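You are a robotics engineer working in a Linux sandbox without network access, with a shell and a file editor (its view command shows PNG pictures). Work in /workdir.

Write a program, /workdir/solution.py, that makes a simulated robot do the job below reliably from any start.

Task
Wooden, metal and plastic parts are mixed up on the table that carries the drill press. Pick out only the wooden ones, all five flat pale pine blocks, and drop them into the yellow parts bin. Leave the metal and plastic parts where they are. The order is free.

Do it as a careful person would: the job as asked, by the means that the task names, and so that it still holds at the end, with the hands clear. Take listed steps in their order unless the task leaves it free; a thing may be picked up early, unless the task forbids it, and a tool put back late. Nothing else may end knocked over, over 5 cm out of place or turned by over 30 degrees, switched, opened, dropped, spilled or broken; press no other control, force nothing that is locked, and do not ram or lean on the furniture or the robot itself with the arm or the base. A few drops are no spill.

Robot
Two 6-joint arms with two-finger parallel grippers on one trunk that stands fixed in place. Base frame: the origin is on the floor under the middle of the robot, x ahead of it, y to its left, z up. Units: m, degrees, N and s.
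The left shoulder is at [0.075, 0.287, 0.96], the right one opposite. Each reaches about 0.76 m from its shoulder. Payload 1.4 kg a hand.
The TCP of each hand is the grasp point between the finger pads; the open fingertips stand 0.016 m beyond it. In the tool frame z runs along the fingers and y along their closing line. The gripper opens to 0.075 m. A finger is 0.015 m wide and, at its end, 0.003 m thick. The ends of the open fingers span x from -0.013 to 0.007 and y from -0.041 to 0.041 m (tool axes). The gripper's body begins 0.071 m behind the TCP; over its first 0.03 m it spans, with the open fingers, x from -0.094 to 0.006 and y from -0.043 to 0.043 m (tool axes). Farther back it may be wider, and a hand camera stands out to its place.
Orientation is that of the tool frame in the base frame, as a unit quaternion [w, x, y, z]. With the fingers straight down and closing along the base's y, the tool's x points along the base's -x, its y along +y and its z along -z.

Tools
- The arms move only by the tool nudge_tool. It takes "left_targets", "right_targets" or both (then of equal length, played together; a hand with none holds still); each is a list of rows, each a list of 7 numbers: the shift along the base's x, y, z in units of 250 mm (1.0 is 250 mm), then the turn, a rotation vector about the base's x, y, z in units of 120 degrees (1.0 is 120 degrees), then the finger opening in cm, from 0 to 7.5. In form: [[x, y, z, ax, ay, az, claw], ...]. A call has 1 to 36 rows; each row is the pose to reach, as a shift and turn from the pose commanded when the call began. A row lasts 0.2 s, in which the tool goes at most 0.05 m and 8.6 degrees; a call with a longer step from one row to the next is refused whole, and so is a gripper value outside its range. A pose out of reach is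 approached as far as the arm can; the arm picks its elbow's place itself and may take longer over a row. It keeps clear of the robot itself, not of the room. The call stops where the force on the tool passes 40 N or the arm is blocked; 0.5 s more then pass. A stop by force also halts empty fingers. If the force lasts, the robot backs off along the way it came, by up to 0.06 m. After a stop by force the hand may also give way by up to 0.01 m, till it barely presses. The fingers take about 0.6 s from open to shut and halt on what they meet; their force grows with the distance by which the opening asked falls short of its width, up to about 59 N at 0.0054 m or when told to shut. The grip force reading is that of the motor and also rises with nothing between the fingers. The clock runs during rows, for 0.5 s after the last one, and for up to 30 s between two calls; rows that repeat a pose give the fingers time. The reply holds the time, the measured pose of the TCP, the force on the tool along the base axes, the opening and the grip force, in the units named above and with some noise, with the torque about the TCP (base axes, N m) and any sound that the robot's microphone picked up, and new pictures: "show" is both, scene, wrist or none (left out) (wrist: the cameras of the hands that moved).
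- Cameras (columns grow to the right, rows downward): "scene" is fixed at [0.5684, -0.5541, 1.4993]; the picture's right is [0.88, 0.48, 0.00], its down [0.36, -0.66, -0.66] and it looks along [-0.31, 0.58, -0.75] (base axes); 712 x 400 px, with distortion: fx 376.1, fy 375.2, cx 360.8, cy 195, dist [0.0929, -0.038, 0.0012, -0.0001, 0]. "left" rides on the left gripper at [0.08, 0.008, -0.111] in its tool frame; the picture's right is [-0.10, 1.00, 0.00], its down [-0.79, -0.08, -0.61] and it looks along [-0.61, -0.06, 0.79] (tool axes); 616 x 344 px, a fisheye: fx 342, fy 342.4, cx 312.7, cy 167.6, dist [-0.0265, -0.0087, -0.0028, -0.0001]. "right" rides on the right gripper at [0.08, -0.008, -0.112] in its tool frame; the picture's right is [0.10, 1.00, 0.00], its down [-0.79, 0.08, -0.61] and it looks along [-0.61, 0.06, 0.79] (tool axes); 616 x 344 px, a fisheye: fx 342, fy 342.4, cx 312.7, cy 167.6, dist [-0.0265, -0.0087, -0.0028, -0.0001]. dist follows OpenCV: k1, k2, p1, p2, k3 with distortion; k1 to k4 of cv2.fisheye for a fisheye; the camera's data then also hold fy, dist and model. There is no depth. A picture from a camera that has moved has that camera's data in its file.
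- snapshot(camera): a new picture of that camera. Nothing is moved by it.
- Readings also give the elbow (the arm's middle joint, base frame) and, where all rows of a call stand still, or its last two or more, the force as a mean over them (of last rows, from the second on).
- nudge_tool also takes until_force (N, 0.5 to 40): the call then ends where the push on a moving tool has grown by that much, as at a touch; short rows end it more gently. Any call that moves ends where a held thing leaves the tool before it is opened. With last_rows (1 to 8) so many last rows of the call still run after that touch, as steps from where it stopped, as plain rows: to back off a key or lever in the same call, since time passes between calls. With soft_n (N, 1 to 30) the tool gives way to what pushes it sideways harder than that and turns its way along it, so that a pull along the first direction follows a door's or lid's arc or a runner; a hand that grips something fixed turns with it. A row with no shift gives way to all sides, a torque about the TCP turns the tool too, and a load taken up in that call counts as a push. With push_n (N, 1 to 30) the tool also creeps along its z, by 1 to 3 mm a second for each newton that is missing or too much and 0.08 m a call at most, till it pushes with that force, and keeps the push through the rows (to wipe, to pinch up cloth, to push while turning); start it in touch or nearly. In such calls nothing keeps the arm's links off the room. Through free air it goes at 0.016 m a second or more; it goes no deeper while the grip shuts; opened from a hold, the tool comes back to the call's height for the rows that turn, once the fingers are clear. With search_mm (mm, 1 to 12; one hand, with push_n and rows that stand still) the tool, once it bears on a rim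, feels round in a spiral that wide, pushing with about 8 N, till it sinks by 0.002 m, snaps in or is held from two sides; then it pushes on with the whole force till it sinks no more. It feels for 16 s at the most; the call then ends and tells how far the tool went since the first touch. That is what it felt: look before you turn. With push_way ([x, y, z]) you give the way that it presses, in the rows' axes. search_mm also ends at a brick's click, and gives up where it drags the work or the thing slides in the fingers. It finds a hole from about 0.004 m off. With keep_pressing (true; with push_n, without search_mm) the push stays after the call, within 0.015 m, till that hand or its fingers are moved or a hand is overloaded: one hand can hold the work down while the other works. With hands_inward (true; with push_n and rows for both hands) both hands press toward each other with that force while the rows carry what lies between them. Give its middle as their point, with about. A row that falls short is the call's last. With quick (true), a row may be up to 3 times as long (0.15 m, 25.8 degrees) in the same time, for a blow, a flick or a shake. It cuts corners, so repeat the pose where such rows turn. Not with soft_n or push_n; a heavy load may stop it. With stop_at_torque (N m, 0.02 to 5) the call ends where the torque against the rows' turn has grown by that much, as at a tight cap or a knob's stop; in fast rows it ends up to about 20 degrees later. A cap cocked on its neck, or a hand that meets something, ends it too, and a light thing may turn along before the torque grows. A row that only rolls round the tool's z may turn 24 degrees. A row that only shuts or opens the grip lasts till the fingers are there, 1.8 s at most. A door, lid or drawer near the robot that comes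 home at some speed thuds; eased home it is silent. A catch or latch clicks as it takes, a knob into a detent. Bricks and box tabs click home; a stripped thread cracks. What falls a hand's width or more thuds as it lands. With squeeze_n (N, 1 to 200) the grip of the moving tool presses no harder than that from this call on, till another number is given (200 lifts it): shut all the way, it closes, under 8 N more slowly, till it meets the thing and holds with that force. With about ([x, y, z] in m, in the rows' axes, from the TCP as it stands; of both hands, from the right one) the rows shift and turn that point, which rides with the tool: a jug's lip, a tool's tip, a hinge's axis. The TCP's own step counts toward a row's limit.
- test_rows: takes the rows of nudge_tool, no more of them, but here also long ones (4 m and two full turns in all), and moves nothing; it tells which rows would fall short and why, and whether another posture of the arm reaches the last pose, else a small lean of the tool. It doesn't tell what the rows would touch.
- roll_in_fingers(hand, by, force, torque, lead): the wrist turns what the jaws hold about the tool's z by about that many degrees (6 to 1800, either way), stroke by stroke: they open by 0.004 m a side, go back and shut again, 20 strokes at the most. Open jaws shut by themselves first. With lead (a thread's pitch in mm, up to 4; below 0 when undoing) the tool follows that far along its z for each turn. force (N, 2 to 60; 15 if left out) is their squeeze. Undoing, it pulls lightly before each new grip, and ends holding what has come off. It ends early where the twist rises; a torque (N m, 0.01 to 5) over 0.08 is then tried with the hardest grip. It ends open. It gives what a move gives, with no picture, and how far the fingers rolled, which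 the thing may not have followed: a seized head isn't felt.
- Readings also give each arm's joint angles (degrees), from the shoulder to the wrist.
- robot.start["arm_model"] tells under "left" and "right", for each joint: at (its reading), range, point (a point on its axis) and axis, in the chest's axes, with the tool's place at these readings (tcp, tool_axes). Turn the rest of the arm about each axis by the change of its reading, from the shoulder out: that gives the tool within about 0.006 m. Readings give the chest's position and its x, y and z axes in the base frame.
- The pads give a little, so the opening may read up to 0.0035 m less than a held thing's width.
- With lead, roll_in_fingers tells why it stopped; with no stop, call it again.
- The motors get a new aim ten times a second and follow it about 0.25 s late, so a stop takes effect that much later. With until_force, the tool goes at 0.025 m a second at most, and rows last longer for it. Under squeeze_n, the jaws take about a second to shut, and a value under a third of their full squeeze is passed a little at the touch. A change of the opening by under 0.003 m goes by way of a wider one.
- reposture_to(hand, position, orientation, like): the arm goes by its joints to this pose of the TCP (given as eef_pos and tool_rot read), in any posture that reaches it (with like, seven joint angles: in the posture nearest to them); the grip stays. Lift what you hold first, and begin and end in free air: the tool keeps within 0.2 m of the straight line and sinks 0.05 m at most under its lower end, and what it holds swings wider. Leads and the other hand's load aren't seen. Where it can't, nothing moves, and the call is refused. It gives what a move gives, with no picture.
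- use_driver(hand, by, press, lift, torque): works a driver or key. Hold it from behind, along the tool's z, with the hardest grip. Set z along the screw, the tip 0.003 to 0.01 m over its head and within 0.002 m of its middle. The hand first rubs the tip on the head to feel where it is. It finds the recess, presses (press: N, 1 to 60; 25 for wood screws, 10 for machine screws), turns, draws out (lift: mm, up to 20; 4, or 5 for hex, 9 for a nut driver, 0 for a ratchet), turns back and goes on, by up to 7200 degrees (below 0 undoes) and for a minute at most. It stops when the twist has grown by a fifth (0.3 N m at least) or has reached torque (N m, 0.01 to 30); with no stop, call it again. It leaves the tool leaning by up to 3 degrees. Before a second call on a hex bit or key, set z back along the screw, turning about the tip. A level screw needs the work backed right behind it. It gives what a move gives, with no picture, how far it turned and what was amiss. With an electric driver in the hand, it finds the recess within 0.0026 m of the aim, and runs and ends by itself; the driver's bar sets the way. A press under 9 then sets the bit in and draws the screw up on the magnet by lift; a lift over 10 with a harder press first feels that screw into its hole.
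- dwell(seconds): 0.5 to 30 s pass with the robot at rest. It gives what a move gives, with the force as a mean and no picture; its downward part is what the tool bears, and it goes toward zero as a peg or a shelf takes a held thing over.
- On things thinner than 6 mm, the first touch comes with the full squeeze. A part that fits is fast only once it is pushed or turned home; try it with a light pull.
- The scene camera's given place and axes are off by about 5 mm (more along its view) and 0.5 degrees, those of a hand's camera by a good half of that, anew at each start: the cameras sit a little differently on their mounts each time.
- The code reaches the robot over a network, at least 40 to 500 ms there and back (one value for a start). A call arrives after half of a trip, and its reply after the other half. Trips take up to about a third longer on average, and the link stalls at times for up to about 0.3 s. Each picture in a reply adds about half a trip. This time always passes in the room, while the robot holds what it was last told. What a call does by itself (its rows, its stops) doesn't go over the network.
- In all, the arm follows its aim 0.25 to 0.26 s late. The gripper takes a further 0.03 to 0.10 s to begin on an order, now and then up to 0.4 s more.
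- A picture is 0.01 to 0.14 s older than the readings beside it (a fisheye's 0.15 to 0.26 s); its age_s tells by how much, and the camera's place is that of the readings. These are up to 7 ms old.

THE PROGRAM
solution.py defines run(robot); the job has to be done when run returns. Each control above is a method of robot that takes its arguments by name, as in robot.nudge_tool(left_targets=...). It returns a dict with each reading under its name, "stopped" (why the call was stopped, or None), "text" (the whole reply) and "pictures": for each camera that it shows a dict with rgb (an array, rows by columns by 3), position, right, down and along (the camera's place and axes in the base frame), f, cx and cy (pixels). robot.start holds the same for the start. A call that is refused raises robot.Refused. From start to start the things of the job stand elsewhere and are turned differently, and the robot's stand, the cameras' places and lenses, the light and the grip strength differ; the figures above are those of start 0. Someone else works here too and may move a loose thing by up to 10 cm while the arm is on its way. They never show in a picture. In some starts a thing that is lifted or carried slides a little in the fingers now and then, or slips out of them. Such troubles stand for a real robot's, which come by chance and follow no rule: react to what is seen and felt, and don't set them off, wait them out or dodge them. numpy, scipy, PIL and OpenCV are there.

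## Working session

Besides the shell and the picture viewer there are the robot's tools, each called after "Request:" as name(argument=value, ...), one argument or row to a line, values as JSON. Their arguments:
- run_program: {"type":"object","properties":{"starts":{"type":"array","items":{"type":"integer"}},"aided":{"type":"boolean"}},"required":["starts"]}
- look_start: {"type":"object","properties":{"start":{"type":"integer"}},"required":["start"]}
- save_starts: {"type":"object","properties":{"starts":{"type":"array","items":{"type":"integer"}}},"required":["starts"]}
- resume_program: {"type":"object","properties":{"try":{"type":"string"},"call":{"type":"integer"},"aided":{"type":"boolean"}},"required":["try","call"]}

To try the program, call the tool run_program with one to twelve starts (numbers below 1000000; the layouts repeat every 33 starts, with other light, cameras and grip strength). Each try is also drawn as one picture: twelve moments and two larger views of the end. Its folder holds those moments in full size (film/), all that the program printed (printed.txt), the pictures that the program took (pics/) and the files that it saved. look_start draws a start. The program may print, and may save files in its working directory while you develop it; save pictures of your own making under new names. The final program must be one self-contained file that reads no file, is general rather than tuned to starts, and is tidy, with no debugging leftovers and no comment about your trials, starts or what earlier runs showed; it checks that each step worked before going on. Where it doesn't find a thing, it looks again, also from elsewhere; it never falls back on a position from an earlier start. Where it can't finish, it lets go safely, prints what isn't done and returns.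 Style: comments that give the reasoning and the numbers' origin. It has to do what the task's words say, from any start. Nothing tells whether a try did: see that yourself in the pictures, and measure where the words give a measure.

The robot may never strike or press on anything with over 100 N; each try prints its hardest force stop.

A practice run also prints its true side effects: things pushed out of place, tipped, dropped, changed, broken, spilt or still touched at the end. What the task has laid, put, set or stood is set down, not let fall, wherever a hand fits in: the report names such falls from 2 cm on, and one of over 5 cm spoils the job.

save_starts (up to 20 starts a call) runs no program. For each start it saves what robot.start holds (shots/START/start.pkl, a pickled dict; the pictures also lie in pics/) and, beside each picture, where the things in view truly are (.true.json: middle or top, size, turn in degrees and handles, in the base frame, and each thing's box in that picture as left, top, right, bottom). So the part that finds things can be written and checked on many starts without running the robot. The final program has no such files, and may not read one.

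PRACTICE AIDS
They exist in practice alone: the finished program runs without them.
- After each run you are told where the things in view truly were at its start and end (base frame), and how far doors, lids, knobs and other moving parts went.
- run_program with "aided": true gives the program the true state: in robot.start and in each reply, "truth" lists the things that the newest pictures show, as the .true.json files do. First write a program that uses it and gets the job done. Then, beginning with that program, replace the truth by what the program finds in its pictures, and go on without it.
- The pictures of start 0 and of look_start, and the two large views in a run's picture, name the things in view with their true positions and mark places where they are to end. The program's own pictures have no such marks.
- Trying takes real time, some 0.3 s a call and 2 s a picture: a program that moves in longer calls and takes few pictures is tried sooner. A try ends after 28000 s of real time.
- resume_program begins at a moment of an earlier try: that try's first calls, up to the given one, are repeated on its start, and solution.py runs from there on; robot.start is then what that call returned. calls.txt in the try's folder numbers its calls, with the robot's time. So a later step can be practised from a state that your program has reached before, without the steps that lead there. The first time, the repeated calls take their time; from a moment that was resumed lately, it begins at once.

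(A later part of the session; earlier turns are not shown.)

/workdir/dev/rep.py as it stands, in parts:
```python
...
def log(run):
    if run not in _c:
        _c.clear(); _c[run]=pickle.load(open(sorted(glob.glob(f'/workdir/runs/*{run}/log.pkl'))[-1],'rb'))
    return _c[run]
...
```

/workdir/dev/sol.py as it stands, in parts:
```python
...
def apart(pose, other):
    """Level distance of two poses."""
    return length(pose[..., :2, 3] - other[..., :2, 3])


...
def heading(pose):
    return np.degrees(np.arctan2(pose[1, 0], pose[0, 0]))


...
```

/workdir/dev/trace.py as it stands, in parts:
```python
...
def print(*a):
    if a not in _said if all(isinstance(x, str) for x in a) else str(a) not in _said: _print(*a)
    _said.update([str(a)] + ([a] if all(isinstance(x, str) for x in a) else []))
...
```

```bash
cd /workdir && cat src/f_job.py; cat build.sh; cat dev/ed.py
```

```text
# -------------------------------------------------------------------- the job

MOST_STEPS = 70  # a block takes two to five steps; the rest is for setbacks
# For the left hand, mirrored for the right: x, y, height over the table, yaw and pitch.
# None reaches farther out than the hands do at the start, so they are safe before the press is seen.
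REST = (0.27, 0.41, 0.30, 0, 0)
LOOKOUTS = [(0.33, 0.20, 0.28, -25, -28), (0.26, 0.12, 0.30, 0, 5), (0.28, 0.30, 0.28, -50, 0),
            (0.26, 0.00, 0.30, -20, -10), (0.27, 0.27, 0.28, 0, 5)]


def station(arm, numbers, table):
    x, y, height, yaw, pitch = numbers
    side = np.sign(arm.linkage.root[1])
    return tool_poses([x, side * y, table + height, side * yaw, 0, pitch])


def scene_view(reply):
    picture = reply["pictures"]["scene"]
    return View(picture, table_tint(picture["rgb"]), camera_pose(picture), SCENE_CAMERA)


class Job:
    """Takes one step after another, each chosen from what has been seen last."""

    def __init__(self, robot):
        self.robot, self.place = robot, Workplace()
        self.arms = left, right = Arm(robot, "left"), Arm(robot, "right")
        self.plan = {left: Planner(left, right, self.place), right: Planner(right, left, self.place)}
        self.filler = None       # the arm nearer the bin
        self.stacks = [0, 0]     # how many blocks were laid at the bin's two places
        self.strays = 0          # how many more have fallen into the bin
        self.attempt = None      # the arm, tool pose and block of the step under way
        self.doubt = None        # an arm, and the place where it has lost track of a block
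        self.disturbed = False   # whether a block may have come to rest other than flat
        self.surveyed = False    # whether the table was searched since a block was last handled

    @property
    def in_bin(self):
        return sum(self.stacks) + self.strays

    @property
    def unaccounted(self):
        in_hand = sum(arm.held is not None for arm in self.arms)
        return BLOCK_COUNT - self.in_bin - in_hand - len(self.place.blocks)

    # Getting about

    def travel(self, arm, goal):
        """Go to the goal, with the other arm out of the way."""
        self.rest(self.plan[arm].other_arm)
        arm.move(*self.plan[arm].path(goal))

    def rest(self, arm):
        goal = station(arm, REST, self.place.table)
        if not near(goal, arm.pose, 0.04, 20):
            arm.move(*self.plan[arm].path(goal))

    def back_off(self, arm):
        """Bring a hand that a setback has left among things up into free air."""
        if arm.held is None and arm.opening == 0:
            arm.set_fingers(arm.width + LET_GO)
        if self.place.bin.depth(arm.pose[:3, 3] - [0, 0, FINGERTIP]) > 0:
            arm.move(self.plan[arm].over_rim(arm.pose))
        elif lowest_point(arm.pose, arm.hand) < self.place.table + 0.025:
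            arm.move(raised(arm.pose, HOVER))
        if arm.held is None and arm.opening < FULL_OPENING:
            arm.set_fingers(FULL_OPENING)

    # Looking

    def get_bearings(self):
        """Find the table and the bin with all three cameras, from other places too if need be."""
        reply = self.robot.start
        level = min(arm.pose[2, 3] for arm in self.arms)
        for numbers in None, LOOKOUTS[0], LOOKOUTS[-1], REST:
            if numbers is not None:
                for arm in self.arms:
                    arm.move(station(arm, numbers, level - numbers[2]))
                reply = self.robot.snapshot(camera="scene")
            views = [arm.view(reply["pictures"].get(arm.side)) for arm in self.arms]
            views.append(scene_view(reply))
            self.place.find_table(views)
            if self.place.bin is not None:
                self.place.update(views)
                self.place.bin_is_sure = True
                for arm, view in zip(self.arms, views):
                    arm.learn(view, self.place.things)
                self.filler = min(self.arms, key=lambda arm: length(self.place.bin.local(arm.linkage.root)))
                return

    def look(self, arm):
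        """Bring the workplace up to date with the arm's camera. Gives the view."""
        view = arm.view()
        self.place.update([view], tumbled=self.disturbed and self.unaccounted > 0)
        arm.learn(view, self.place.things)
        return view

    def look_at(self, arm, block):
        """The block as the arm's camera shows it now."""
        self.look(arm)
        if not self.place.bin_is_sure:
            raise Setback("the bin is no longer where it was")
        for seen in self.place.seen:
            if length(block.local(seen.pose[:3, 3])) < BLOCK_SIZE[1] / 2:
                return seen
        raise Setback("a block is no longer where it was")

    def survey(self):
        """Look from one place after another till all is accounted for and there is a way to go on.

        When the table seems cleared, the first four looks, which cover it, are taken anyway.
        """
        self.surveyed = True
        for done, (numbers, arm) in enumerate(itertools.product(LOOKOUTS, self.arms[::-1]), 1):
            self.travel(arm, station(arm, numbers, self.place.table))
            self.look(arm)
            if self.place.press is not None and self.unaccounted <= 0:
                if self.best_handling()[0] < np.inf if self.place.blocks else done >= 4:
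                    return

    def find_bin(self, arm):
        """Look for the bin with the scene camera and the arm's, from one place after another."""
        for numbers in [None] + LOOKOUTS:
            if numbers is not None:
                self.travel(arm, station(arm, numbers, self.place.table))
            self.place.follow_bin([scene_view(self.robot.snapshot(camera="scene"))])
            self.look(arm)
            if self.place.bin_is_sure:
                break
        return self.place.bin_is_sure

    def find_again(self):
        """Look for a block where it was last known to be, then in the bin, then all over."""
        (arm, pose), self.doubt = self.doubt, None
        self.travel(arm, self.plan[arm].overlook(pose))
        self.look(arm)
        if self.unaccounted > 0:
            self.travel(self.filler, self.plan[self.filler].overlook(self.place.bin.pose))
            self.strays += self.place.has_fallen_into_bin(self.look(self.filler), pose) and self.unaccounted > 0
        if self.unaccounted > 0:
            self.survey()

    # Handling

    def pick(self, arm, block):
        """Look at the block from afar and from right above, grip it and lift it."""
        plan = self.plan[arm]
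        grip = plan.grip(block.pose, block)[1]
        self.attempt = arm, grip, block
        self.travel(arm, plan.lookout(grip))
        for _ in range(5):
            before, block = block.pose, self.look_at(arm, block)
            grip = block.pose @ np.linalg.inv(before) @ grip
            if not near(before, block.pose, 0.008, 4) or arm.room_left(grip, self.place.boxes(block), arm.hand) < 0:
                cost, grip = plan.grip(block.pose, block)
                if cost == np.inf:
                    raise Setback("there is no room to grip a block")
            if near(raised(grip, HOVER), arm.pose, 0.008, 4):
                break
            self.travel(arm, raised(grip, HOVER))
            arm.settle(raised(grip, HOVER))
        else:
            raise Setback("the hand does not come to rest over a block")
        self.attempt = arm, grip, block
        arm.lower(raised(grip, 0.02), 0.01)
        if arm.lower(grip, 0.008) > 0.007:
            raise Setback("a finger stands on something")
        arm.set_fingers(0)
        if not arm.holds_block():
            raise Setback("the fingers have missed a block")
        self.place.blocks.remove(block)
        arm.held, self.attempt = squared_up(np.linalg.inv(grip) @ block.pose), None
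        arm.move(raised(grip, HOVER), step=0.015)
        self.look(arm)

    def slide(self, arm, block):
        """Set the shut fingertips on the block and draw it to where it can be gripped."""
        plan = self.plan[arm]
        pose = plan.slide(block, self.grip_cost)[1]
        self.attempt = arm, pose, block
        self.travel(arm, plan.lookout(pose))
        block = self.look_at(arm, block)
        cost, pose, way = plan.slide(block, self.grip_cost)
        if cost == np.inf:
            raise Setback("there is no room to slide a block")
        self.attempt = arm, pose, block
        arm.set_fingers(0)
        self.travel(arm, raised(pose, 0.025))
        arm.settle(raised(pose, 0.025))
        arm.lower(raised(pose, 0.004), 0.01)
        arm.press()
        arm.drag(way + SLIDE_LOSS * unit(way))
        arm.move(raised(arm.pose, HOVER))
        before, block.pose = block.pose, shift(*way) @ block.pose
        self.travel(arm, plan.lookout(shift(*way) @ pose))
        arm.set_fingers(FULL_OPENING)
        if apart(self.look_at(arm, block).pose, before) < length(way) / 3:
            raise Setback("a block has not followed the fingers")

    def hand_over(self, arm):
        """Lay the held block down within the other arm's reach."""
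        cost, pose = self.plan[arm].hand_over(self.plan[self.filler])
        if cost == np.inf:
            raise Setback("there is no free place on the table")
        self.attempt = arm, pose, None
        self.travel(arm, raised(pose, HOVER))
        arm.settle(raised(pose, HOVER))
        if arm.lower(pose, 0.01) > 0.01:
            raise Setback("something lies where a block was to go")
        block = Thing(BLOCK, pose @ arm.held, ON_TABLE)
        arm.let_go(raised(pose, HOVER))
        self.place.blocks.append(self.place.laid_flat(block.pose))
        self.attempt = arm, pose, block
        self.look_at(arm, block)

    def store(self, arm):
        """Look at the bin from right above, lower the held block into it and let go."""
        plan = self.plan[arm]
        # A block that has fallen in may lie askew on either stack.
        heights = [(count + 1.5 * self.strays) * BLOCK_SIZE[2] for count in self.stacks]
        for looks in range(5):
            cost, release, stack = plan.release(heights)
            if cost == np.inf:
                raise Setback("there is no way into the bin")
            self.attempt, above = (arm, release, None), plan.over_rim(release)
            if looks and near(above, arm.pose, 0.025, 15):
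                break
            self.travel(arm, above)
            self.place.bin_is_sure = False
            self.look(arm)
            if not self.place.bin_is_sure:
                raise Setback("the bin is not seen under the hand")
        else:
            raise Setback("the hand does not come to rest over the bin")
        arm.settle(above)
        arm.lower(release, 0.02)
        if lowest_point(arm.pose, arm.hand) > self.place.table + BIN_SIZE[2] - 0.005:
            raise Setback("a block does not go into the bin")
        pose = arm.pose @ arm.held
        arm.let_go(above)
        self.stacks[stack] += 1
        if self.place.lies_in_bin(self.look(arm), pose):
            return
        # The camera of a hand that leans far looks past what is right under it.
        self.travel(arm, plan.overlook(pose))
        if not self.place.lies_in_bin(self.look(arm), pose):
            self.stacks[stack] -= 1
            self.doubt = arm, pose
            raise Setback("a block is not seen where it was let go")

    # Choosing

    def grip_cost(self, pose, block, arms=None):
        """What it costs to grip a block at this pose; 1 more if it has to be handed over."""
        return min(self.plan[arm].grip(pose, block)[0] + (arm is not self.filler) for arm in arms or self.arms)

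    def best_handling(self):
        """Cost, step, arm and block. Those near the bin go first, which makes room for the rest."""
        best = np.inf, None, None, None
        for step, block, arm in itertools.product((self.pick, self.slide), self.place.blocks, self.arms):
            cost = 8 * apart(block.pose, self.place.bin.pose)
            if step == self.pick:
                cost += self.grip_cost(block.pose, block, [arm])
            elif cost + 1 < best[0]:
                cost += 1 + self.plan[arm].slide(block, self.grip_cost)[0]
            else:
                continue
            best = min(best, (cost, step, arm, block), key=first)
        return best

    def take_step(self):
        """Do what is due next. Gives False when nothing is left that can be done."""
        self.attempt = None
        for arm in self.arms:
            self.back_off(arm)
        holder = next((arm for arm in self.arms if arm.held is not None), None)
        if not self.place.bin_is_sure:
            return self.find_bin(holder or self.filler)
        if holder is self.filler:
            self.store(holder)
        elif holder is not None:
            self.hand_over(holder)
        elif self.doubt is not None:
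            self.find_again()
        elif self.place.press is not None and (best := self.best_handling())[0] < np.inf:
            _, step, arm, block = best
            self.surveyed = False
            step(arm, block)
        elif not self.surveyed:
            self.survey()
        else:
            return False
        return True

    def take_stock(self):
        """After a setback: note what has failed, and forget what is no longer sure."""
        self.disturbed = True
        for arm in self.arms:
            if arm.held is not None and not arm.holds_block():
                self.doubt, self.attempt, arm.held = (arm, arm.pose @ arm.held), None, None
        if self.attempt is not None:
            arm, pose, block = self.attempt
            self.plan[arm].failures.append(pose)
            if block is not None:
                self.place.blocks = [other for other in self.place.blocks if not collides(other.pose, [block])]
                self.doubt = (arm, block.pose) if self.unaccounted > 0 else None

    def work(self):
        self.get_bearings()
        for _ in range(MOST_STEPS if self.filler is not None else 0):
            try:
                if not self.take_step():
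                    return
            except Setback as reason:
                print(f"Setback: {reason}.")
                self.take_stock()

    def withdraw(self):
        """Lay down what is still held and take the hands away."""
        for arm in sorted(self.arms, key=lambda arm: arm.pose[2, 3]) if self.filler is not None else ():
            self.back_off(arm)
            if arm.held is not None:
                self.hand_over(arm)
            self.rest(arm)

    def report(self):
        if self.filler is None:
            return "Not done: the bin was not found, so no block was moved."
        if self.place.press is None:
            return "Not done: the drill press was not found, so it was not safe to reach for the blocks."
        if self.in_bin >= BLOCK_COUNT and not self.place.blocks:
            return "Done: all five blocks are in the bin."
        return (f"Not done: {self.in_bin} of the blocks are in the bin, {len(self.place.blocks)} still "
                f"on the table, and {max(0, self.unaccounted)} could not be found.")


def run(robot):
    job = Job(robot)
    for stage in job.work, job.withdraw:
        try:
            stage()
        except Setback as reason:
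            print(f"Given up: {reason}.")
    print(job.report())
#!/bin/bash
cd /workdir; cat src/[a-f]_*.py > dev/sol.py
case "$1" in final) cp dev/sol.py solution.py;; sab) cat dev/sol.py dev/trace.py dev/sabotage.py > solution.py;; *) cat dev/sol.py dev/trace.py > solution.py;; esac
python -c "import ast;ast.parse(open('solution.py').read())"; wc -l dev/sol.py
def edit(p,*pairs):
    p='/workdir/'+p; s=open(p).read()
    for a,b in zip(pairs[::2],pairs[1::2]):
        if isinstance(a,tuple):
            i=s.index(a[0]); j=len(s) if a[1] is None else s.index(a[1],i); s=s[:i]+b+s[j:]
        else:
            assert s.count(a)==1,(s.count(a),a); s=s.replace(a,b)
    open(p,'w').write(s)
```

```bash
cd /workdir && cp -r src src_v3b && cat dev/trace.py; cat dev/sabotage.py; cat dev/rep.py; cat dev/t_bin.py; cat dev/truth.py; cat tr.sh; ls; ls dev
```

```text
import pickle, time, traceback
np.set_printoptions(precision=1, suppress=True, linewidth=220)
LOG, TXT, TRUTH = [], [], [None]
def _mm(pose): return (tool_numbers(pose) * [1e3, 1e3, 1e3, 1, 1, 1]).round().astype(int).tolist()
def _th(t): return (*(t.pose[:2, 3] * 1e3).round().astype(int).tolist(), round(heading(t.pose)), *([f"z{t.pose[2, 3] * 1e3:.0f}", *np.degrees(np.arcsin(t.pose[2, :2].clip(-1, 1))).round().astype(int).tolist()] if t.spread is TUMBLED else []))
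def _wrap(cls, name, before=None, after=None):
    old = getattr(cls, name)
    def new(self, *a, **k):
        c = before(self, *a, **k) if before else None
        r = None
        try:
            r = old(self, *a, **k)
            return r
        finally:
            if after: after(self, c, r, *a, **k)
    setattr(cls, name, new)
def _sent(arm, c, res, commands, **k):
    r = arm.reply; s = arm.side
    TXT.append(" ".join(map(str, (f"  {r['time']:6.1f} {s[0]} n{len(commands):2d} at", _mm(arm.pose), "lag", (difference(arm.read_pose, commands[-1])[:3] * 1e3).round().astype(int).tolist(),
          "F", r[s + "_contact_force"], "w", r[s + "_width"], r["stopped"] or "",
          {k: v for k, v in r.items() if not k.startswith(("left_", "right_", "chest", "left joints", "right joints")) and k not in ("stopped", "text", "time", "truth", "pictures")} or ""))))
def _view(v, picture, tint, pose, spread, mount=np.eye(4), opening=None): v.tint, v.opening = tint, opening
def _before_update(w, views, **k): return pickle.dumps({k: ([(t.pose) for t in x] if k in ("blocks", "seen") else x.pose if isinstance(x, Thing) else x) for k, x in vars(w).items()})
def _updated(w, state, seen, views, tumbled=False):
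    seen = w.seen
    def lens(v): return {**v.lens, "rgb": cv2.imencode(".png", v.lens["rgb"])[1]}
    LOG.append(dict(state=state, tumbled=tumbled, truth=TRUTH[-1], after=_before_update(w, views), views=[dict(lens=lens(v), pose=v.pose, prior=v.prior, spread=v.spread, mount=v.mount, tint=v.tint, opening=v.opening, **getattr(v, "extra", {})) for v in views]))
    v = views[0]
    held = getattr(v, "extra", {}).get("held")
    TXT.append(f" look {len(LOG) - 1} corr {difference(v.pose, v.prior) * [1e3, 1e3, 1e3, 1, 1, 1]} seen {[_th(b) for b in seen or []]} kept {[_th(b) for b in w.blocks if b not in (seen or [])]} marks {[_th(b) for b in w.things[len(w.blocks):]]} parts {[(p[:2, 3] * 1e3).round().astype(int).tolist() for p, _ in w.parts if p[1, 3] < .25]}"
               + ("" if held is None else f" held {held[:3, 3] * 1e3} {np.degrees(np.arctan(held[2, 0] / held[0, 0])):.0f}"))
def _armview(arm, c, v, *a):
    if v is not None: v.extra = dict(side=arm.side, read=arm.read_pose, held=arm.held, joints=arm.reply[arm.side + "_joint angles"], time=arm.reply["time"])
_wrap(Arm, "send", after=_sent); _wrap(View, "__init__", _view); _wrap(Workplace, "update", _before_update, _updated); _wrap(Arm, "view", after=_armview)
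for _n in ("survey", "pick", "store", "hand_over", "slide", "find_again", "withdraw"):
    _wrap(Job, _n, lambda j, *a, _n=_n, **k: TXT.append(f"{_n.upper()} {[x.side if isinstance(x, Arm) else _th(x) if isinstance(x, Thing) else '' for x in a]}"))
_wrap(Setback, "__init__", lambda e, *a: TXT.append(f"SETBACK {a}"))
_run = run
_print, _said = print, set()
def print(*a):
    if a not in _said if all(isinstance(x, str) for x in a) else str(a) not in _said: _print(*a)
    _said.update([str(a)] + ([a] if all(isinstance(x, str) for x in a) else []))
def run(robot):
    class Spy:
        def __getattr__(s, n): return getattr(robot, n)
        def snapshot(s, **k):
            r = robot.snapshot(**k); TRUTH.append(r.get("truth")); return r
    try:
        _run(Spy())
    finally:
        pickle.dump(LOG, open("log.pkl", "wb")); open("trace.txt", "w").write("\n".join(TXT) + "\n"); print("cpu", round(time.process_time()), "looks", len(LOG))


# Development only: provoke the situations that the recovery code has to deal with.
_store = Job.store
_plan = []
def _drop_at(job, arm, xy, height, why):
    TXT.append(f"SABOTAGE {why}")
    best = None
    for dyaw in (0, 20, -20, 45, -45):
        for pitch in (None, -24, -36):
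            n = tool_numbers(arm.pose); n[3] += dyaw; n[4] = 0
            if pitch is not None: n[5] = pitch
            g = tool_poses(n)
            g[:2, 3] += xy - (g @ arm.held)[:2, 3]
            g = raised(g, job.place.table + height - lowest_point(g, arm.hand))
            if best is None and arm.reach_left(g) > 0.01 and arm.room_left(g, job.place.boxes(), hand_spheres(FULL_OPENING)) > 0.005: best = g
    if best is None:
        TXT.append("SABOTAGE not reachable"); return
    job.travel(arm, best)
    arm.set_fingers(FULL_OPENING); arm.move(raised(best, 0.02)); arm.set_fingers(0)
    raise Setback("sabotage: " + why)
def _sab_store(job, arm):
    w = job.place
    if not hasattr(job, "todo"):
        rng = np.random.default_rng(int(abs(job.robot.start["left_eef_pos"][0]) * 1e4))
        job.rng = rng
        job.todo = ["block"] + list(rng.permutation(["bin", "part", "rim", "inside", "base", "block"]))
        job.skip = False
    rng = job.rng
    if job.todo and not job.skip:
        what = job.todo.pop(0); job.skip = rng.random() < 0.5
        here = arm.pose
        if what == "bin":
            TXT.append("SABOTAGE bin"); w.bin = Thing(BIN, shift(rng.uniform(-.02, .02), 0.08) @ w.bin.pose, KNOWN_PLACE); job.skip = True
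            job.travel(arm, raised(arm.pose, 0.09))
        elif what == "block" and w.blocks:
            b = min(w.blocks, key=lambda b: apart(b.pose, w.bin.pose)); a = rng.uniform(0, 3.14)
            _drop_at(job, arm, b.pose[:2, 3] + rng.uniform(0.02, 0.055) * np.array([np.cos(a), np.sin(a)]), 0.045, what)
        elif what == "part" and w.parts:
            p = min((p for p, _ in w.parts if p[1, 3] < 0.03), key=lambda p: apart(p, w.bin.pose))
            _drop_at(job, arm, p[:2, 3] + [0.035, 0], 0.04, what)
        elif what == "rim":
            _drop_at(job, arm, w.bin.pose[:2, 3] + [0.03, -0.08], 0.115, what)
        elif what == "inside":
            _drop_at(job, arm, w.bin.pose[:2, 3] + [0.0, -0.03], 0.115, what)
        elif what == "base":
            _drop_at(job, arm, np.array([w.press.pose[0, 3] - 0.114 - rng.uniform(0, 0.02), w.bin.pose[1, 3] - 0.16]), 0.055, what)
    n = job.in_bin
    _store(job, arm)
    job.skip = False
Job.store = _sab_store
"""Replay logged looks through the present perception code."""
import pickle,glob,sys,cv2,numpy as np
from sol import *
from draw import sheet
_c={}
def log(run):
    if run not in _c:
        _c.clear(); _c[run]=pickle.load(open(sorted(glob.glob(f'/workdir/runs/*{run}/log.pkl'))[-1],'rb'))
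    return _c[run]
def world(state):
    d=pickle.loads(state);w=Workplace()
    for k,x in d.items():
        if k in('blocks','seen'): x=[Thing(BLOCK,p,ON_TABLE) for p in x]
        elif k=='bin' and x is not None: x=Thing(BIN,x,KNOWN_PLACE)
        elif k=='press' and x is not None: x=Thing(PRESS_BASE,x,KNOWN_PLACE)
        elif k=='parts': x=[(p,s) for p,s in x if abs(p[1,3])<.49 and .16<p[0,3]<.85]
        setattr(w,k,x)
    return w
def views(e,prior=True):
    V=[]
    for d in e['views']:
        lens={**d['lens'],'rgb':cv2.imdecode(d['lens']['rgb'],1)}
        v=View(lens,d['tint'],d['prior'],d['spread'],d['mount'],d['opening'])
        if d.get('held') is not None: v.hidden|=grown(v.silhouette(apply(v.pose@d['held'],BLOCK.corners)),12)
        if not prior: v.pose=d['pose']
        V.append(v)
    return V
def draw(v,w,k=1.,label=''):
    im=cv2.resize(v.lens['rgb'][...,::-1].copy(),None,fx=k,fy=k,interpolation=cv2.INTER_CUBIC);T=w.things
    for t in T:
        pts,n,e,_=v.find_edges(t,T,0.004)
        if not len(pts): continue
        m=v.misses(pts,n,e); ok=np.abs(m)<np.maximum(1.5,.0025*v.pixels_per_metre(pts))
        for p,o in zip(v.project(pts),ok): cv2.circle(im,tuple((((p+.5)*k-.5)*16).astype(int)),18,(0,200,0) if o else (255,0,255),-1,cv2.LINE_AA,4)
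    for p,s in w.parts:
        q=v.project(apply(p,box_corners(s*[1,1,0])[[0,2,6,4]]))
        cv2.polylines(im,[(q*k).astype(np.int32)],True,(255,128,0),1,cv2.LINE_AA)
    cv2.putText(im,label,(5,im.shape[0]-8),0,.6,(255,255,255),2)
    return im
def th(t): return (*(t.pose[:2,3]*1e3).round().astype(int).tolist(),round(heading(t.pose)), *([f"z{t.pose[2, 3] * 1e3:.0f}", *np.degrees(np.arcsin(t.pose[2, :2].clip(-1, 1))).round().astype(int).tolist()] if t.spread is TUMBLED else []))
if __name__=='__main__':
    # rep.py old|new run:k,k run:k
    ims=[]
    for a in sys.argv[2:]:
        run,ks=a.split(':')
        for k in map(int,ks.split(',')):
            e=log(run)[k]
            if sys.argv[1]=='new':
                w=world(e['state']);V=views(e);w.update(V,e.get('tumbled',False));seen=w.seen;print(run,k,[th(b) for b in seen],'kept',[th(b) for b in w.blocks if b not in seen],[th(b) for b in w.things[len(w.blocks):]])
            else: w=world(e['after']);V=views(e,False)
            ims+=[draw(v,w,1.,f'{run}:{k}') for v in V]
    sheet(ims,3 if len(ims)>4 else min(2,len(ims)))
"""Replay all logged looks as they were, and with the bin's former place shifted (as if it had been moved)."""
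from rep import *
rng=np.random.default_rng(1)
for run in sys.argv[2:]:
    for k,e in enumerate(log(run)):
        if len(e['views'])>1 or (run=='t101' and k>73) or (run=='t106' and 11<k<16): continue
        w=world(e['state']);V=views(e);w.bin_is_sure=None
        ref=w.bin.pose; old=list(w.blocks)
        over=apart(V[0].pose,ref)<0.1 and V[0].pose[2,3]<.9; held=e['views'][0].get('held') is not None
        tag=f"{run} {k} {'held' if held else '-'} {'OVER' if over else '-'}"
        if sys.argv[1]=='same':
            w.update(V)
            new=[th(b) for b in w.seen if not any(apart(b.pose,o.pose)<0.012 for o in old)]
            print(tag,f'moved {apart(w.bin.pose,ref)*1e3:.0f} sure {w.bin_is_sure} overlap {bin_overlap(V,w.bin.pose):.2f} seen {len(w.seen)} n {len(old)} {len(w.blocks)}',new or '',flush=True)
        elif over and held or k%4==0:
            for i in range(4 if over and held else 1):
                w=world(e['state']);V=views(e);w.bin_is_sure=None
                d=rng.uniform(.03,.1);a=rng.uniform(0,2*np.pi)
                w.bin.pose=shift(d*np.cos(a),d*np.sin(a))@ref@turn(z=rng.uniform(-10,10))
                w.update(V)
                print(tag,f'shift {d*1e3:.0f} err {apart(w.bin.pose,ref)*1e3:.0f} sure {w.bin_is_sure} overlap {bin_overlap(V,w.bin.pose):.2f}',flush=True)
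"""truth.py run: print changes of the true state between looks."""
from rep import *
last={}
for k,e in enumerate(log(sys.argv[1])):
    t=e['truth']
    if not t: continue
    if isinstance(t,dict): t=t.get('things',t)
    out=[]
    for x in t:
        if 'centre' not in x or 'size' not in x: continue
        key=x['name']; c=np.array(x['centre'])*1e3
        known=last.setdefault(key,[])
        if not any(length(c-o)<3 for o in known):
            known.append(c); out.append(f"{key} {c.round().astype(int).tolist()} yaw {x.get('yaw')} size {(np.array(x['size'])*1e3).round().astype(int).tolist()}")
    if out: print(k,'; '.join(out))
#!/bin/bash
# tr.sh start  -> compact trace
sed 's/, /,/g; s/ parts \[.*\]\]//; s/ parts \[\]//; s/; the commanded pose is now the measured one//; s/  */ /g' $(ls -d /workdir/runs/*start$1 | tail -1)/trace.txt
build.sh
dev
pics
runs
shots
solution.py
src
src_v2
src_v3
src_v3b
start0
tr.sh
camerr.py
chroma.py
common.py
d1.py
draw.py
e1.py
e2.py
e3.py
ed.py
exp3.py
exp_head.py
fing.py
hand.pkl
outl.py
over.py
rep.py
sabotage.py
sol.py
t10.py
t11.py
t12.py
t13.py
t2.py
t3.py
t4.py
t5.py
t6.py
t7.py
t8.py
t9.py
t_bin.py
t_binstat.py
t_mount.py
t_mount2.py
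t_plan.py
t_world.py
trace.py
tri.py
truecam.py
truefit.pkl
truth.py
worst.py
```

```bash
cd /workdir && cat dev/t_world.py; cat dev/t_plan.py; ls runs* 2>/dev/null | head -50
```

```text
from common import load,readpose,SHOTS,things
from sol import *
import time,sys
np.set_printoptions(precision=1,suppress=True,linewidth=200)
def mkviews(s):
    V=[]
    for h in('left','right'):
        p=s['pictures'][h];T=readpose(s,h);mount=np.linalg.inv(T)@camera_pose(p);t=table_tint(p['rgb'])
        v=View(p,t,mount,spreads(.003,.003,.3,.3));fit([v],[Thing(FingerOutline(),np.eye(4),spreads())],0.007,move_views=True)
        V.append(View(p,t,T,spreads(.006,.006,2.5,2.5),v.pose,0.075))
    p=s['pictures']['scene'];V.append(View(p,table_tint(p['rgb']),camera_pose(p),spreads(.008,.012,.5,.5)))
    return V
def one(i):
    s,tr=load(i);th=things(tr);t0=time.time();V=mkviews(s);w=Workplace();w.find_table(V)
    if w.bin is None: return f'{i} no bin'
    w.update(V)
    b=[t for t in th if t['name']=='parts bin'][0]
    out=f"{i:2d} z{(w.table-.7)*1e3:5.1f} bin {length(w.bin.pose[:2,3]-b['centre'][:2])*1e3:.0f}"
    if w.press: out+=f" P"
    B=np.array([t['centre'][:2] for t in th if t['name']=='pine blank'])
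    out+=f" n={len(w.blocks)} err {np.array([length(B-k.pose[:2,3]).min()*1e3 for k in w.blocks]).round().astype(int)}"
    P=[t for t in th if t['name'] not in('pine blank','parts bin')]
    for t in P:
        d=[(length(p[:2,3]-t['centre'][:2]),*sz) for p,sz in w.parts];d=min(d,default=(1,0,0))
        out+=f" {t['name'][0]}{d[1]*1e3:.0f}x{d[2]*1e3:.0f}" if d[0]<.03 else f" NO{t['name'][0]}"
    out+=f" +{sum(p[1,3]<.05 and all(length(p[:2,3]-t['centre'][:2])>.03 for t in P) for p,_ in w.parts)}"
    out+=f" sure {w.bin_is_sure} {bin_overlap(V,w.bin.pose):.2f}"
    ref=w.bin.pose; w.bin=Thing(BIN,shift(.02,-.08)@ref,KNOWN_PLACE); w.follow_bin([scene_view(s)]); out+=f" refound {apart(w.bin.pose,ref)*1e3:.0f} {w.bin_is_sure}"
    return out
if __name__=='__main__':
    from multiprocessing import Pool
    cv2.setNumThreads(1)
    for o in Pool(2).imap(one,[int(a) for a in sys.argv[1:]] or SHOTS): print(o)
"""Kinematic dry run on the true layouts: no pictures, perfect tracking."""
from common import load,things,SHOTS,readpose,BIT
from sol import *
import sys,time,copy
class Fake:
    class Refused(Exception): pass
    def __init__(s,start): s.start=start; s.r={k:v for k,v in start.items() if k!='pictures'}; s.r['stopped']=None; s.n=0; s.grip=False
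    def nudge_tool(s,**k):
        s.n+=1
        for h in('left','right'):
            if h+'_targets' in k:
                R=np.array(k[h+'_targets']);P=readpose(s.r,h)
                Q=[P]+[moved(P,r[:6]*np.repeat([.25,120],3)) for r in R]
                for a,b in zip(Q,Q[1:]):
                    d=difference(b,a); assert length(d[:3])<.05 and length(d[3:])<8.6,d
                s.r=dict(s.r);s.r[h+'_eef_pos']=Q[-1][:3,3];s.r[h+'_tool_rot']=np.roll(Rotation.from_matrix(Q[-1][:3,:3]).as_quat(),1)
                s.r[h+'_width']=max(R[-1,6]/100,.06*s.grip)
        return s.r
def setup(i):
    s,tr=load(i);th=things(tr);rb=Fake(s);j=Job(rb);w=j.place
    b=[t for t in th if t['name']=='parts bin'][0];bit=BIT[i%33]
    w.table=.7;w.bin=Thing(BIN,shift(*b['centre'])@turn(z=b['yaw']-90),spreads());w.press=Thing(PRESS_BASE,shift(bit[0],bit[1]+.114,.715)@turn(z=90),spreads())
    w.blocks=[Thing(BLOCK,shift(*t['centre'][:2],.7095)@turn(z=t['yaw']),ON_TABLE) for t in th if t['name']=='pine blank']
    w.parts=[(shift(*t['centre'])@turn(z=t['yaw']),np.array(t['size'])+[.004,.004,0]) for t in th if t['name'] not in('pine blank','parts bin')]
    w.ground=np.vstack([t.corners()[:,:2] for t in w.things])
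    return rb,j,w
def one(i):
    rb,j,w=setup(i);out=[f'{i}:']
    Arm.press=lambda a:None;j.get_bearings=lambda:None; j.look=lambda arm:setattr(w,"seen",list(w.blocks));j.filler=j.arms[0];w.lies_in_bin=lambda *a:True
    def wrap(n):
        old=getattr(j,n,Arm.let_go)
        def new(arm,*a):
            if n in('pick','slide'): rb.grip=n=='pick'
            if n=='pick':
                c,g=j.plan[arm].grip(a[0].pose,a[0])[:2];out.append(f"{arm.side[0].upper()}{c:.1f}/{tool_numbers(g)[5]:.0f}{'*'*int(abs(tool_numbers(g)[4])>1)}")
            if n=='slide':
                c,p,way=j.plan[arm].slide(a[0],j.grip_cost);out.append(f"SLIDE{arm.side[0]}{(a[0].pose[:2,3]*100).round().astype(int)}{(way*1e3).round().astype(int)}/{tool_numbers(p)[5]:.0f}")
            if n=='let_go':
                B=arm.pose@arm.held
                if w.bin.depth(np.r_[B[:2,3],.745])>0: out.append(f"(x{w.bin.local(B[:3,3])[0]*1e3:.0f} z{(B[2,3]-.7165)*1e3:.0f} p{tool_numbers(arm.pose)[5]:.0f})")
                else: out.append(f"->{(B[:2,3]*100).round().astype(int)}")
            return old(arm,*a)
        setattr(j,n,new)
    for n in('pick','slide','let_go'): wrap(n)
    for a in j.arms: a.let_go=lambda away,a=a:j.let_go(a,away)
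    for p in j.plan.values():
        def path(goal,p=p,old=p.path):
            try: return old(goal)
            except Setback:
                out.append(f"NOPATH {p.arm.side} {(tool_numbers(p.arm.pose)*[1e3,1e3,1e3,1,1,1]).round()} {(tool_numbers(goal)*[1e3,1e3,1e3,1,1,1]).round()}");raise
        p.path=path
    import io,contextlib;f=io.StringIO();t=time.time()
    with contextlib.redirect_stdout(f):
        try: j.work();j.withdraw();print(j.report())
        except Exception as e:
            import traceback;print(traceback.format_exc()[-400:])
    return ' '.join(o for i,o in enumerate(out) if not(o[:3]=='NOP' and out[i-1][:3]=='NOP'))[:420]+f' calls {rb.n} {time.time()-t:.0f}s '+' | '.join(dict.fromkeys(f.getvalue().split('\n')))
if __name__=='__main__':
    from multiprocessing import Pool
    cv2.setNumThreads(1)
    for o in Pool(2).imap(one,[int(a) for a in sys.argv[1:]] or range(20)): print(o[:900])
002_start0
003_start7
006_start3
007_start100
007_start102
008_start101
008_start103
008_start104
008_start105
008_start133
008_start99
011_start0
012_start106
012_start109
012_start114
012_start115
013_start10
013_start15
013_start16
013_start6
```

```bash
cd /workdir/dev && export OPENBLAS_NUM_THREADS=1 && python - <<'E'
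from rep import *
for run in 't99 t133 t103 t104 t105 t109 t114 t115 t0 t6 t16 t15 t10'.split():
    L=log(run); P=[pickle.loads(e['after'])['bin'] for e in L]
    print(run,len(L),' '.join(f"{apart(p,P[0])*1e3:.0f}" for p in P), 'yaw',max(abs(heading(p)-heading(P[0])) for p in P).round(1))
E
ls /workdir/runs/013_start15 /workdir/runs/013_start15/film; ls /workdir/runs/013_start15/pics | grep scene; sed -n 305,315p /workdir/src/d_arm.py
```

```text
t99 39 0 0 0 3 3 2 2 2 2 2 2 3 3 2 2 3 3 4 4 4 4 4 5 5 5 5 6 9 10 10 10 10 10 8 8 8 10 9 8 yaw 2.5
t133 60 0 2 2 1 2 2 1 1 1 1 1 1 1 1 0 1 1 1 3 4 4 4 4 4 4 4 4 4 4 4 4 6 6 5 6 6 7 6 5 6 6 6 6 6 6 6 6 8 6 5 5 4 5 6 6 6 7 7 6 5 yaw 1.6
t103 47 0 1 2 2 2 2 1 2 2 0 1 1 1 2 2 2 3 2 2 4 3 2 2 2 2 2 2 2 2 3 4 4 5 4 5 4 3 3 4 4 5 4 4 3 3 2 3 yaw 1.8
t104 46 0 0 1 3 3 3 3 1 1 1 1 1 1 1 1 1 3 3 3 2 4 3 3 2 1 1 1 0 0 2 2 3 3 2 6 6 6 6 6 6 7 8 8 8 9 9 yaw 1.8
t105 34 0 1 1 1 2 2 0 3 3 2 2 2 4 4 4 4 6 2 2 2 2 2 3 1 1 1 1 3 3 3 3 3 5 5 yaw 0.6
t109 59 0 1 3 1 2 2 3 3 4 4 4 5 4 4 5 2 2 3 2 2 4 4 5 6 6 6 6 6 6 7 6 6 7 7 7 7 7 7 7 6 6 6 6 6 7 8 7 6 7 6 7 5 5 6 7 6 6 4 3 yaw 1.7
t114 43 0 2 1 1 1 1 1 1 2 3 2 2 1 1 1 0 0 0 0 1 1 1 1 1 2 2 2 2 2 2 0 2 3 1 1 1 1 1 4 2 2 2 1 yaw 2.6
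t115 33 0 1 1 1 1 2 2 2 2 2 4 4 3 4 5 5 2 3 1 1 1 1 0 1 1 1 1 2 3 3 2 2 2 yaw 1.4
t0 14 0 2 2 2 2 1 0 1 1 2 3 2 2 2 yaw 0.7
t6 49 0 1 1 2 2 4 4 4 5 5 4 6 3 1 1 2 2 2 2 4 1 1 1 1 1 1 1 1 1 80 7 5 5 4 4 4 6 5 5 4 4 4 4 5 6 5 5 5 7 yaw 2.5
t16 103 0 1 1 2 3 2 2 2 2 2 2 3 3 3 1 3 5 5 6 6 6 6 6 6 6 6 4 4 4 6 7 6 7 7 7 7 5 4 5 6 6 6 6 8 8 7 7 7 8 7 5 5 6 7 7 7 9 9 8 8 8 8 8 6 6 7 7 7 7 9 9 8 8 8 8 9 8 7 8 8 8 7 7 7 7 7 7 7 7 7 7 6 6 5 5 7 8 8 8 9 8 9 9 yaw 1.9
t15 49 0 2 2 2 1 37 33 32 32 31 31 31 31 31 95 32 33 30 31 31 31 32 32 31 31 31 31 31 30 30 31 31 31 32 32 32 32 32 32 31 31 31 32 32 32 32 32 31 32 yaw 1.6
t10 69 0 1 3 2 2 2 2 2 2 2 2 47 47 47 47 47 47 48 46 44 47 48 48 47 46 116 52 52 52 52 52 52 52 52 52 52 51 51 51 51 52 51 51 51 51 52 54 51 51 50 48 50 52 52 53 51 50 52 51 53 53 53 52 53 50 51 51 49 48 yaw 356.6
/workdir/runs/013_start15:
calls.txt
film
film.png
log.pkl
pics
printed.txt
solution.py
trace.txt

/workdir/runs/013_start15/film:
00_0s.png
01_28s.png
02_49s.png
03_74s.png
04_92s.png
05_116s.png
06_141s.png
07_180s.png
08_212s.png
09_271s.png
10_328s.png
11_388s.png
000_scene.json
000_scene.png
086_scene.json
086_scene.png
            if near(pose, self.pose, 0.004, 2):
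                return
            error = difference(pose, self.pose)
            if length(difference(self.command, self.read_pose)[:3] + error[:3]) > 0.04:
                raise Setback("the hand is held up short of its aim")
            self.send([moved(self.command, np.clip(0.9 * error, -4, 4))])

    def lower(self, pose, step):
        """Go down to the pose in steps, steering at each. Gives the height that is left.

        Friction holds the tool up to 15 mm over its command. If it stays higher it
```

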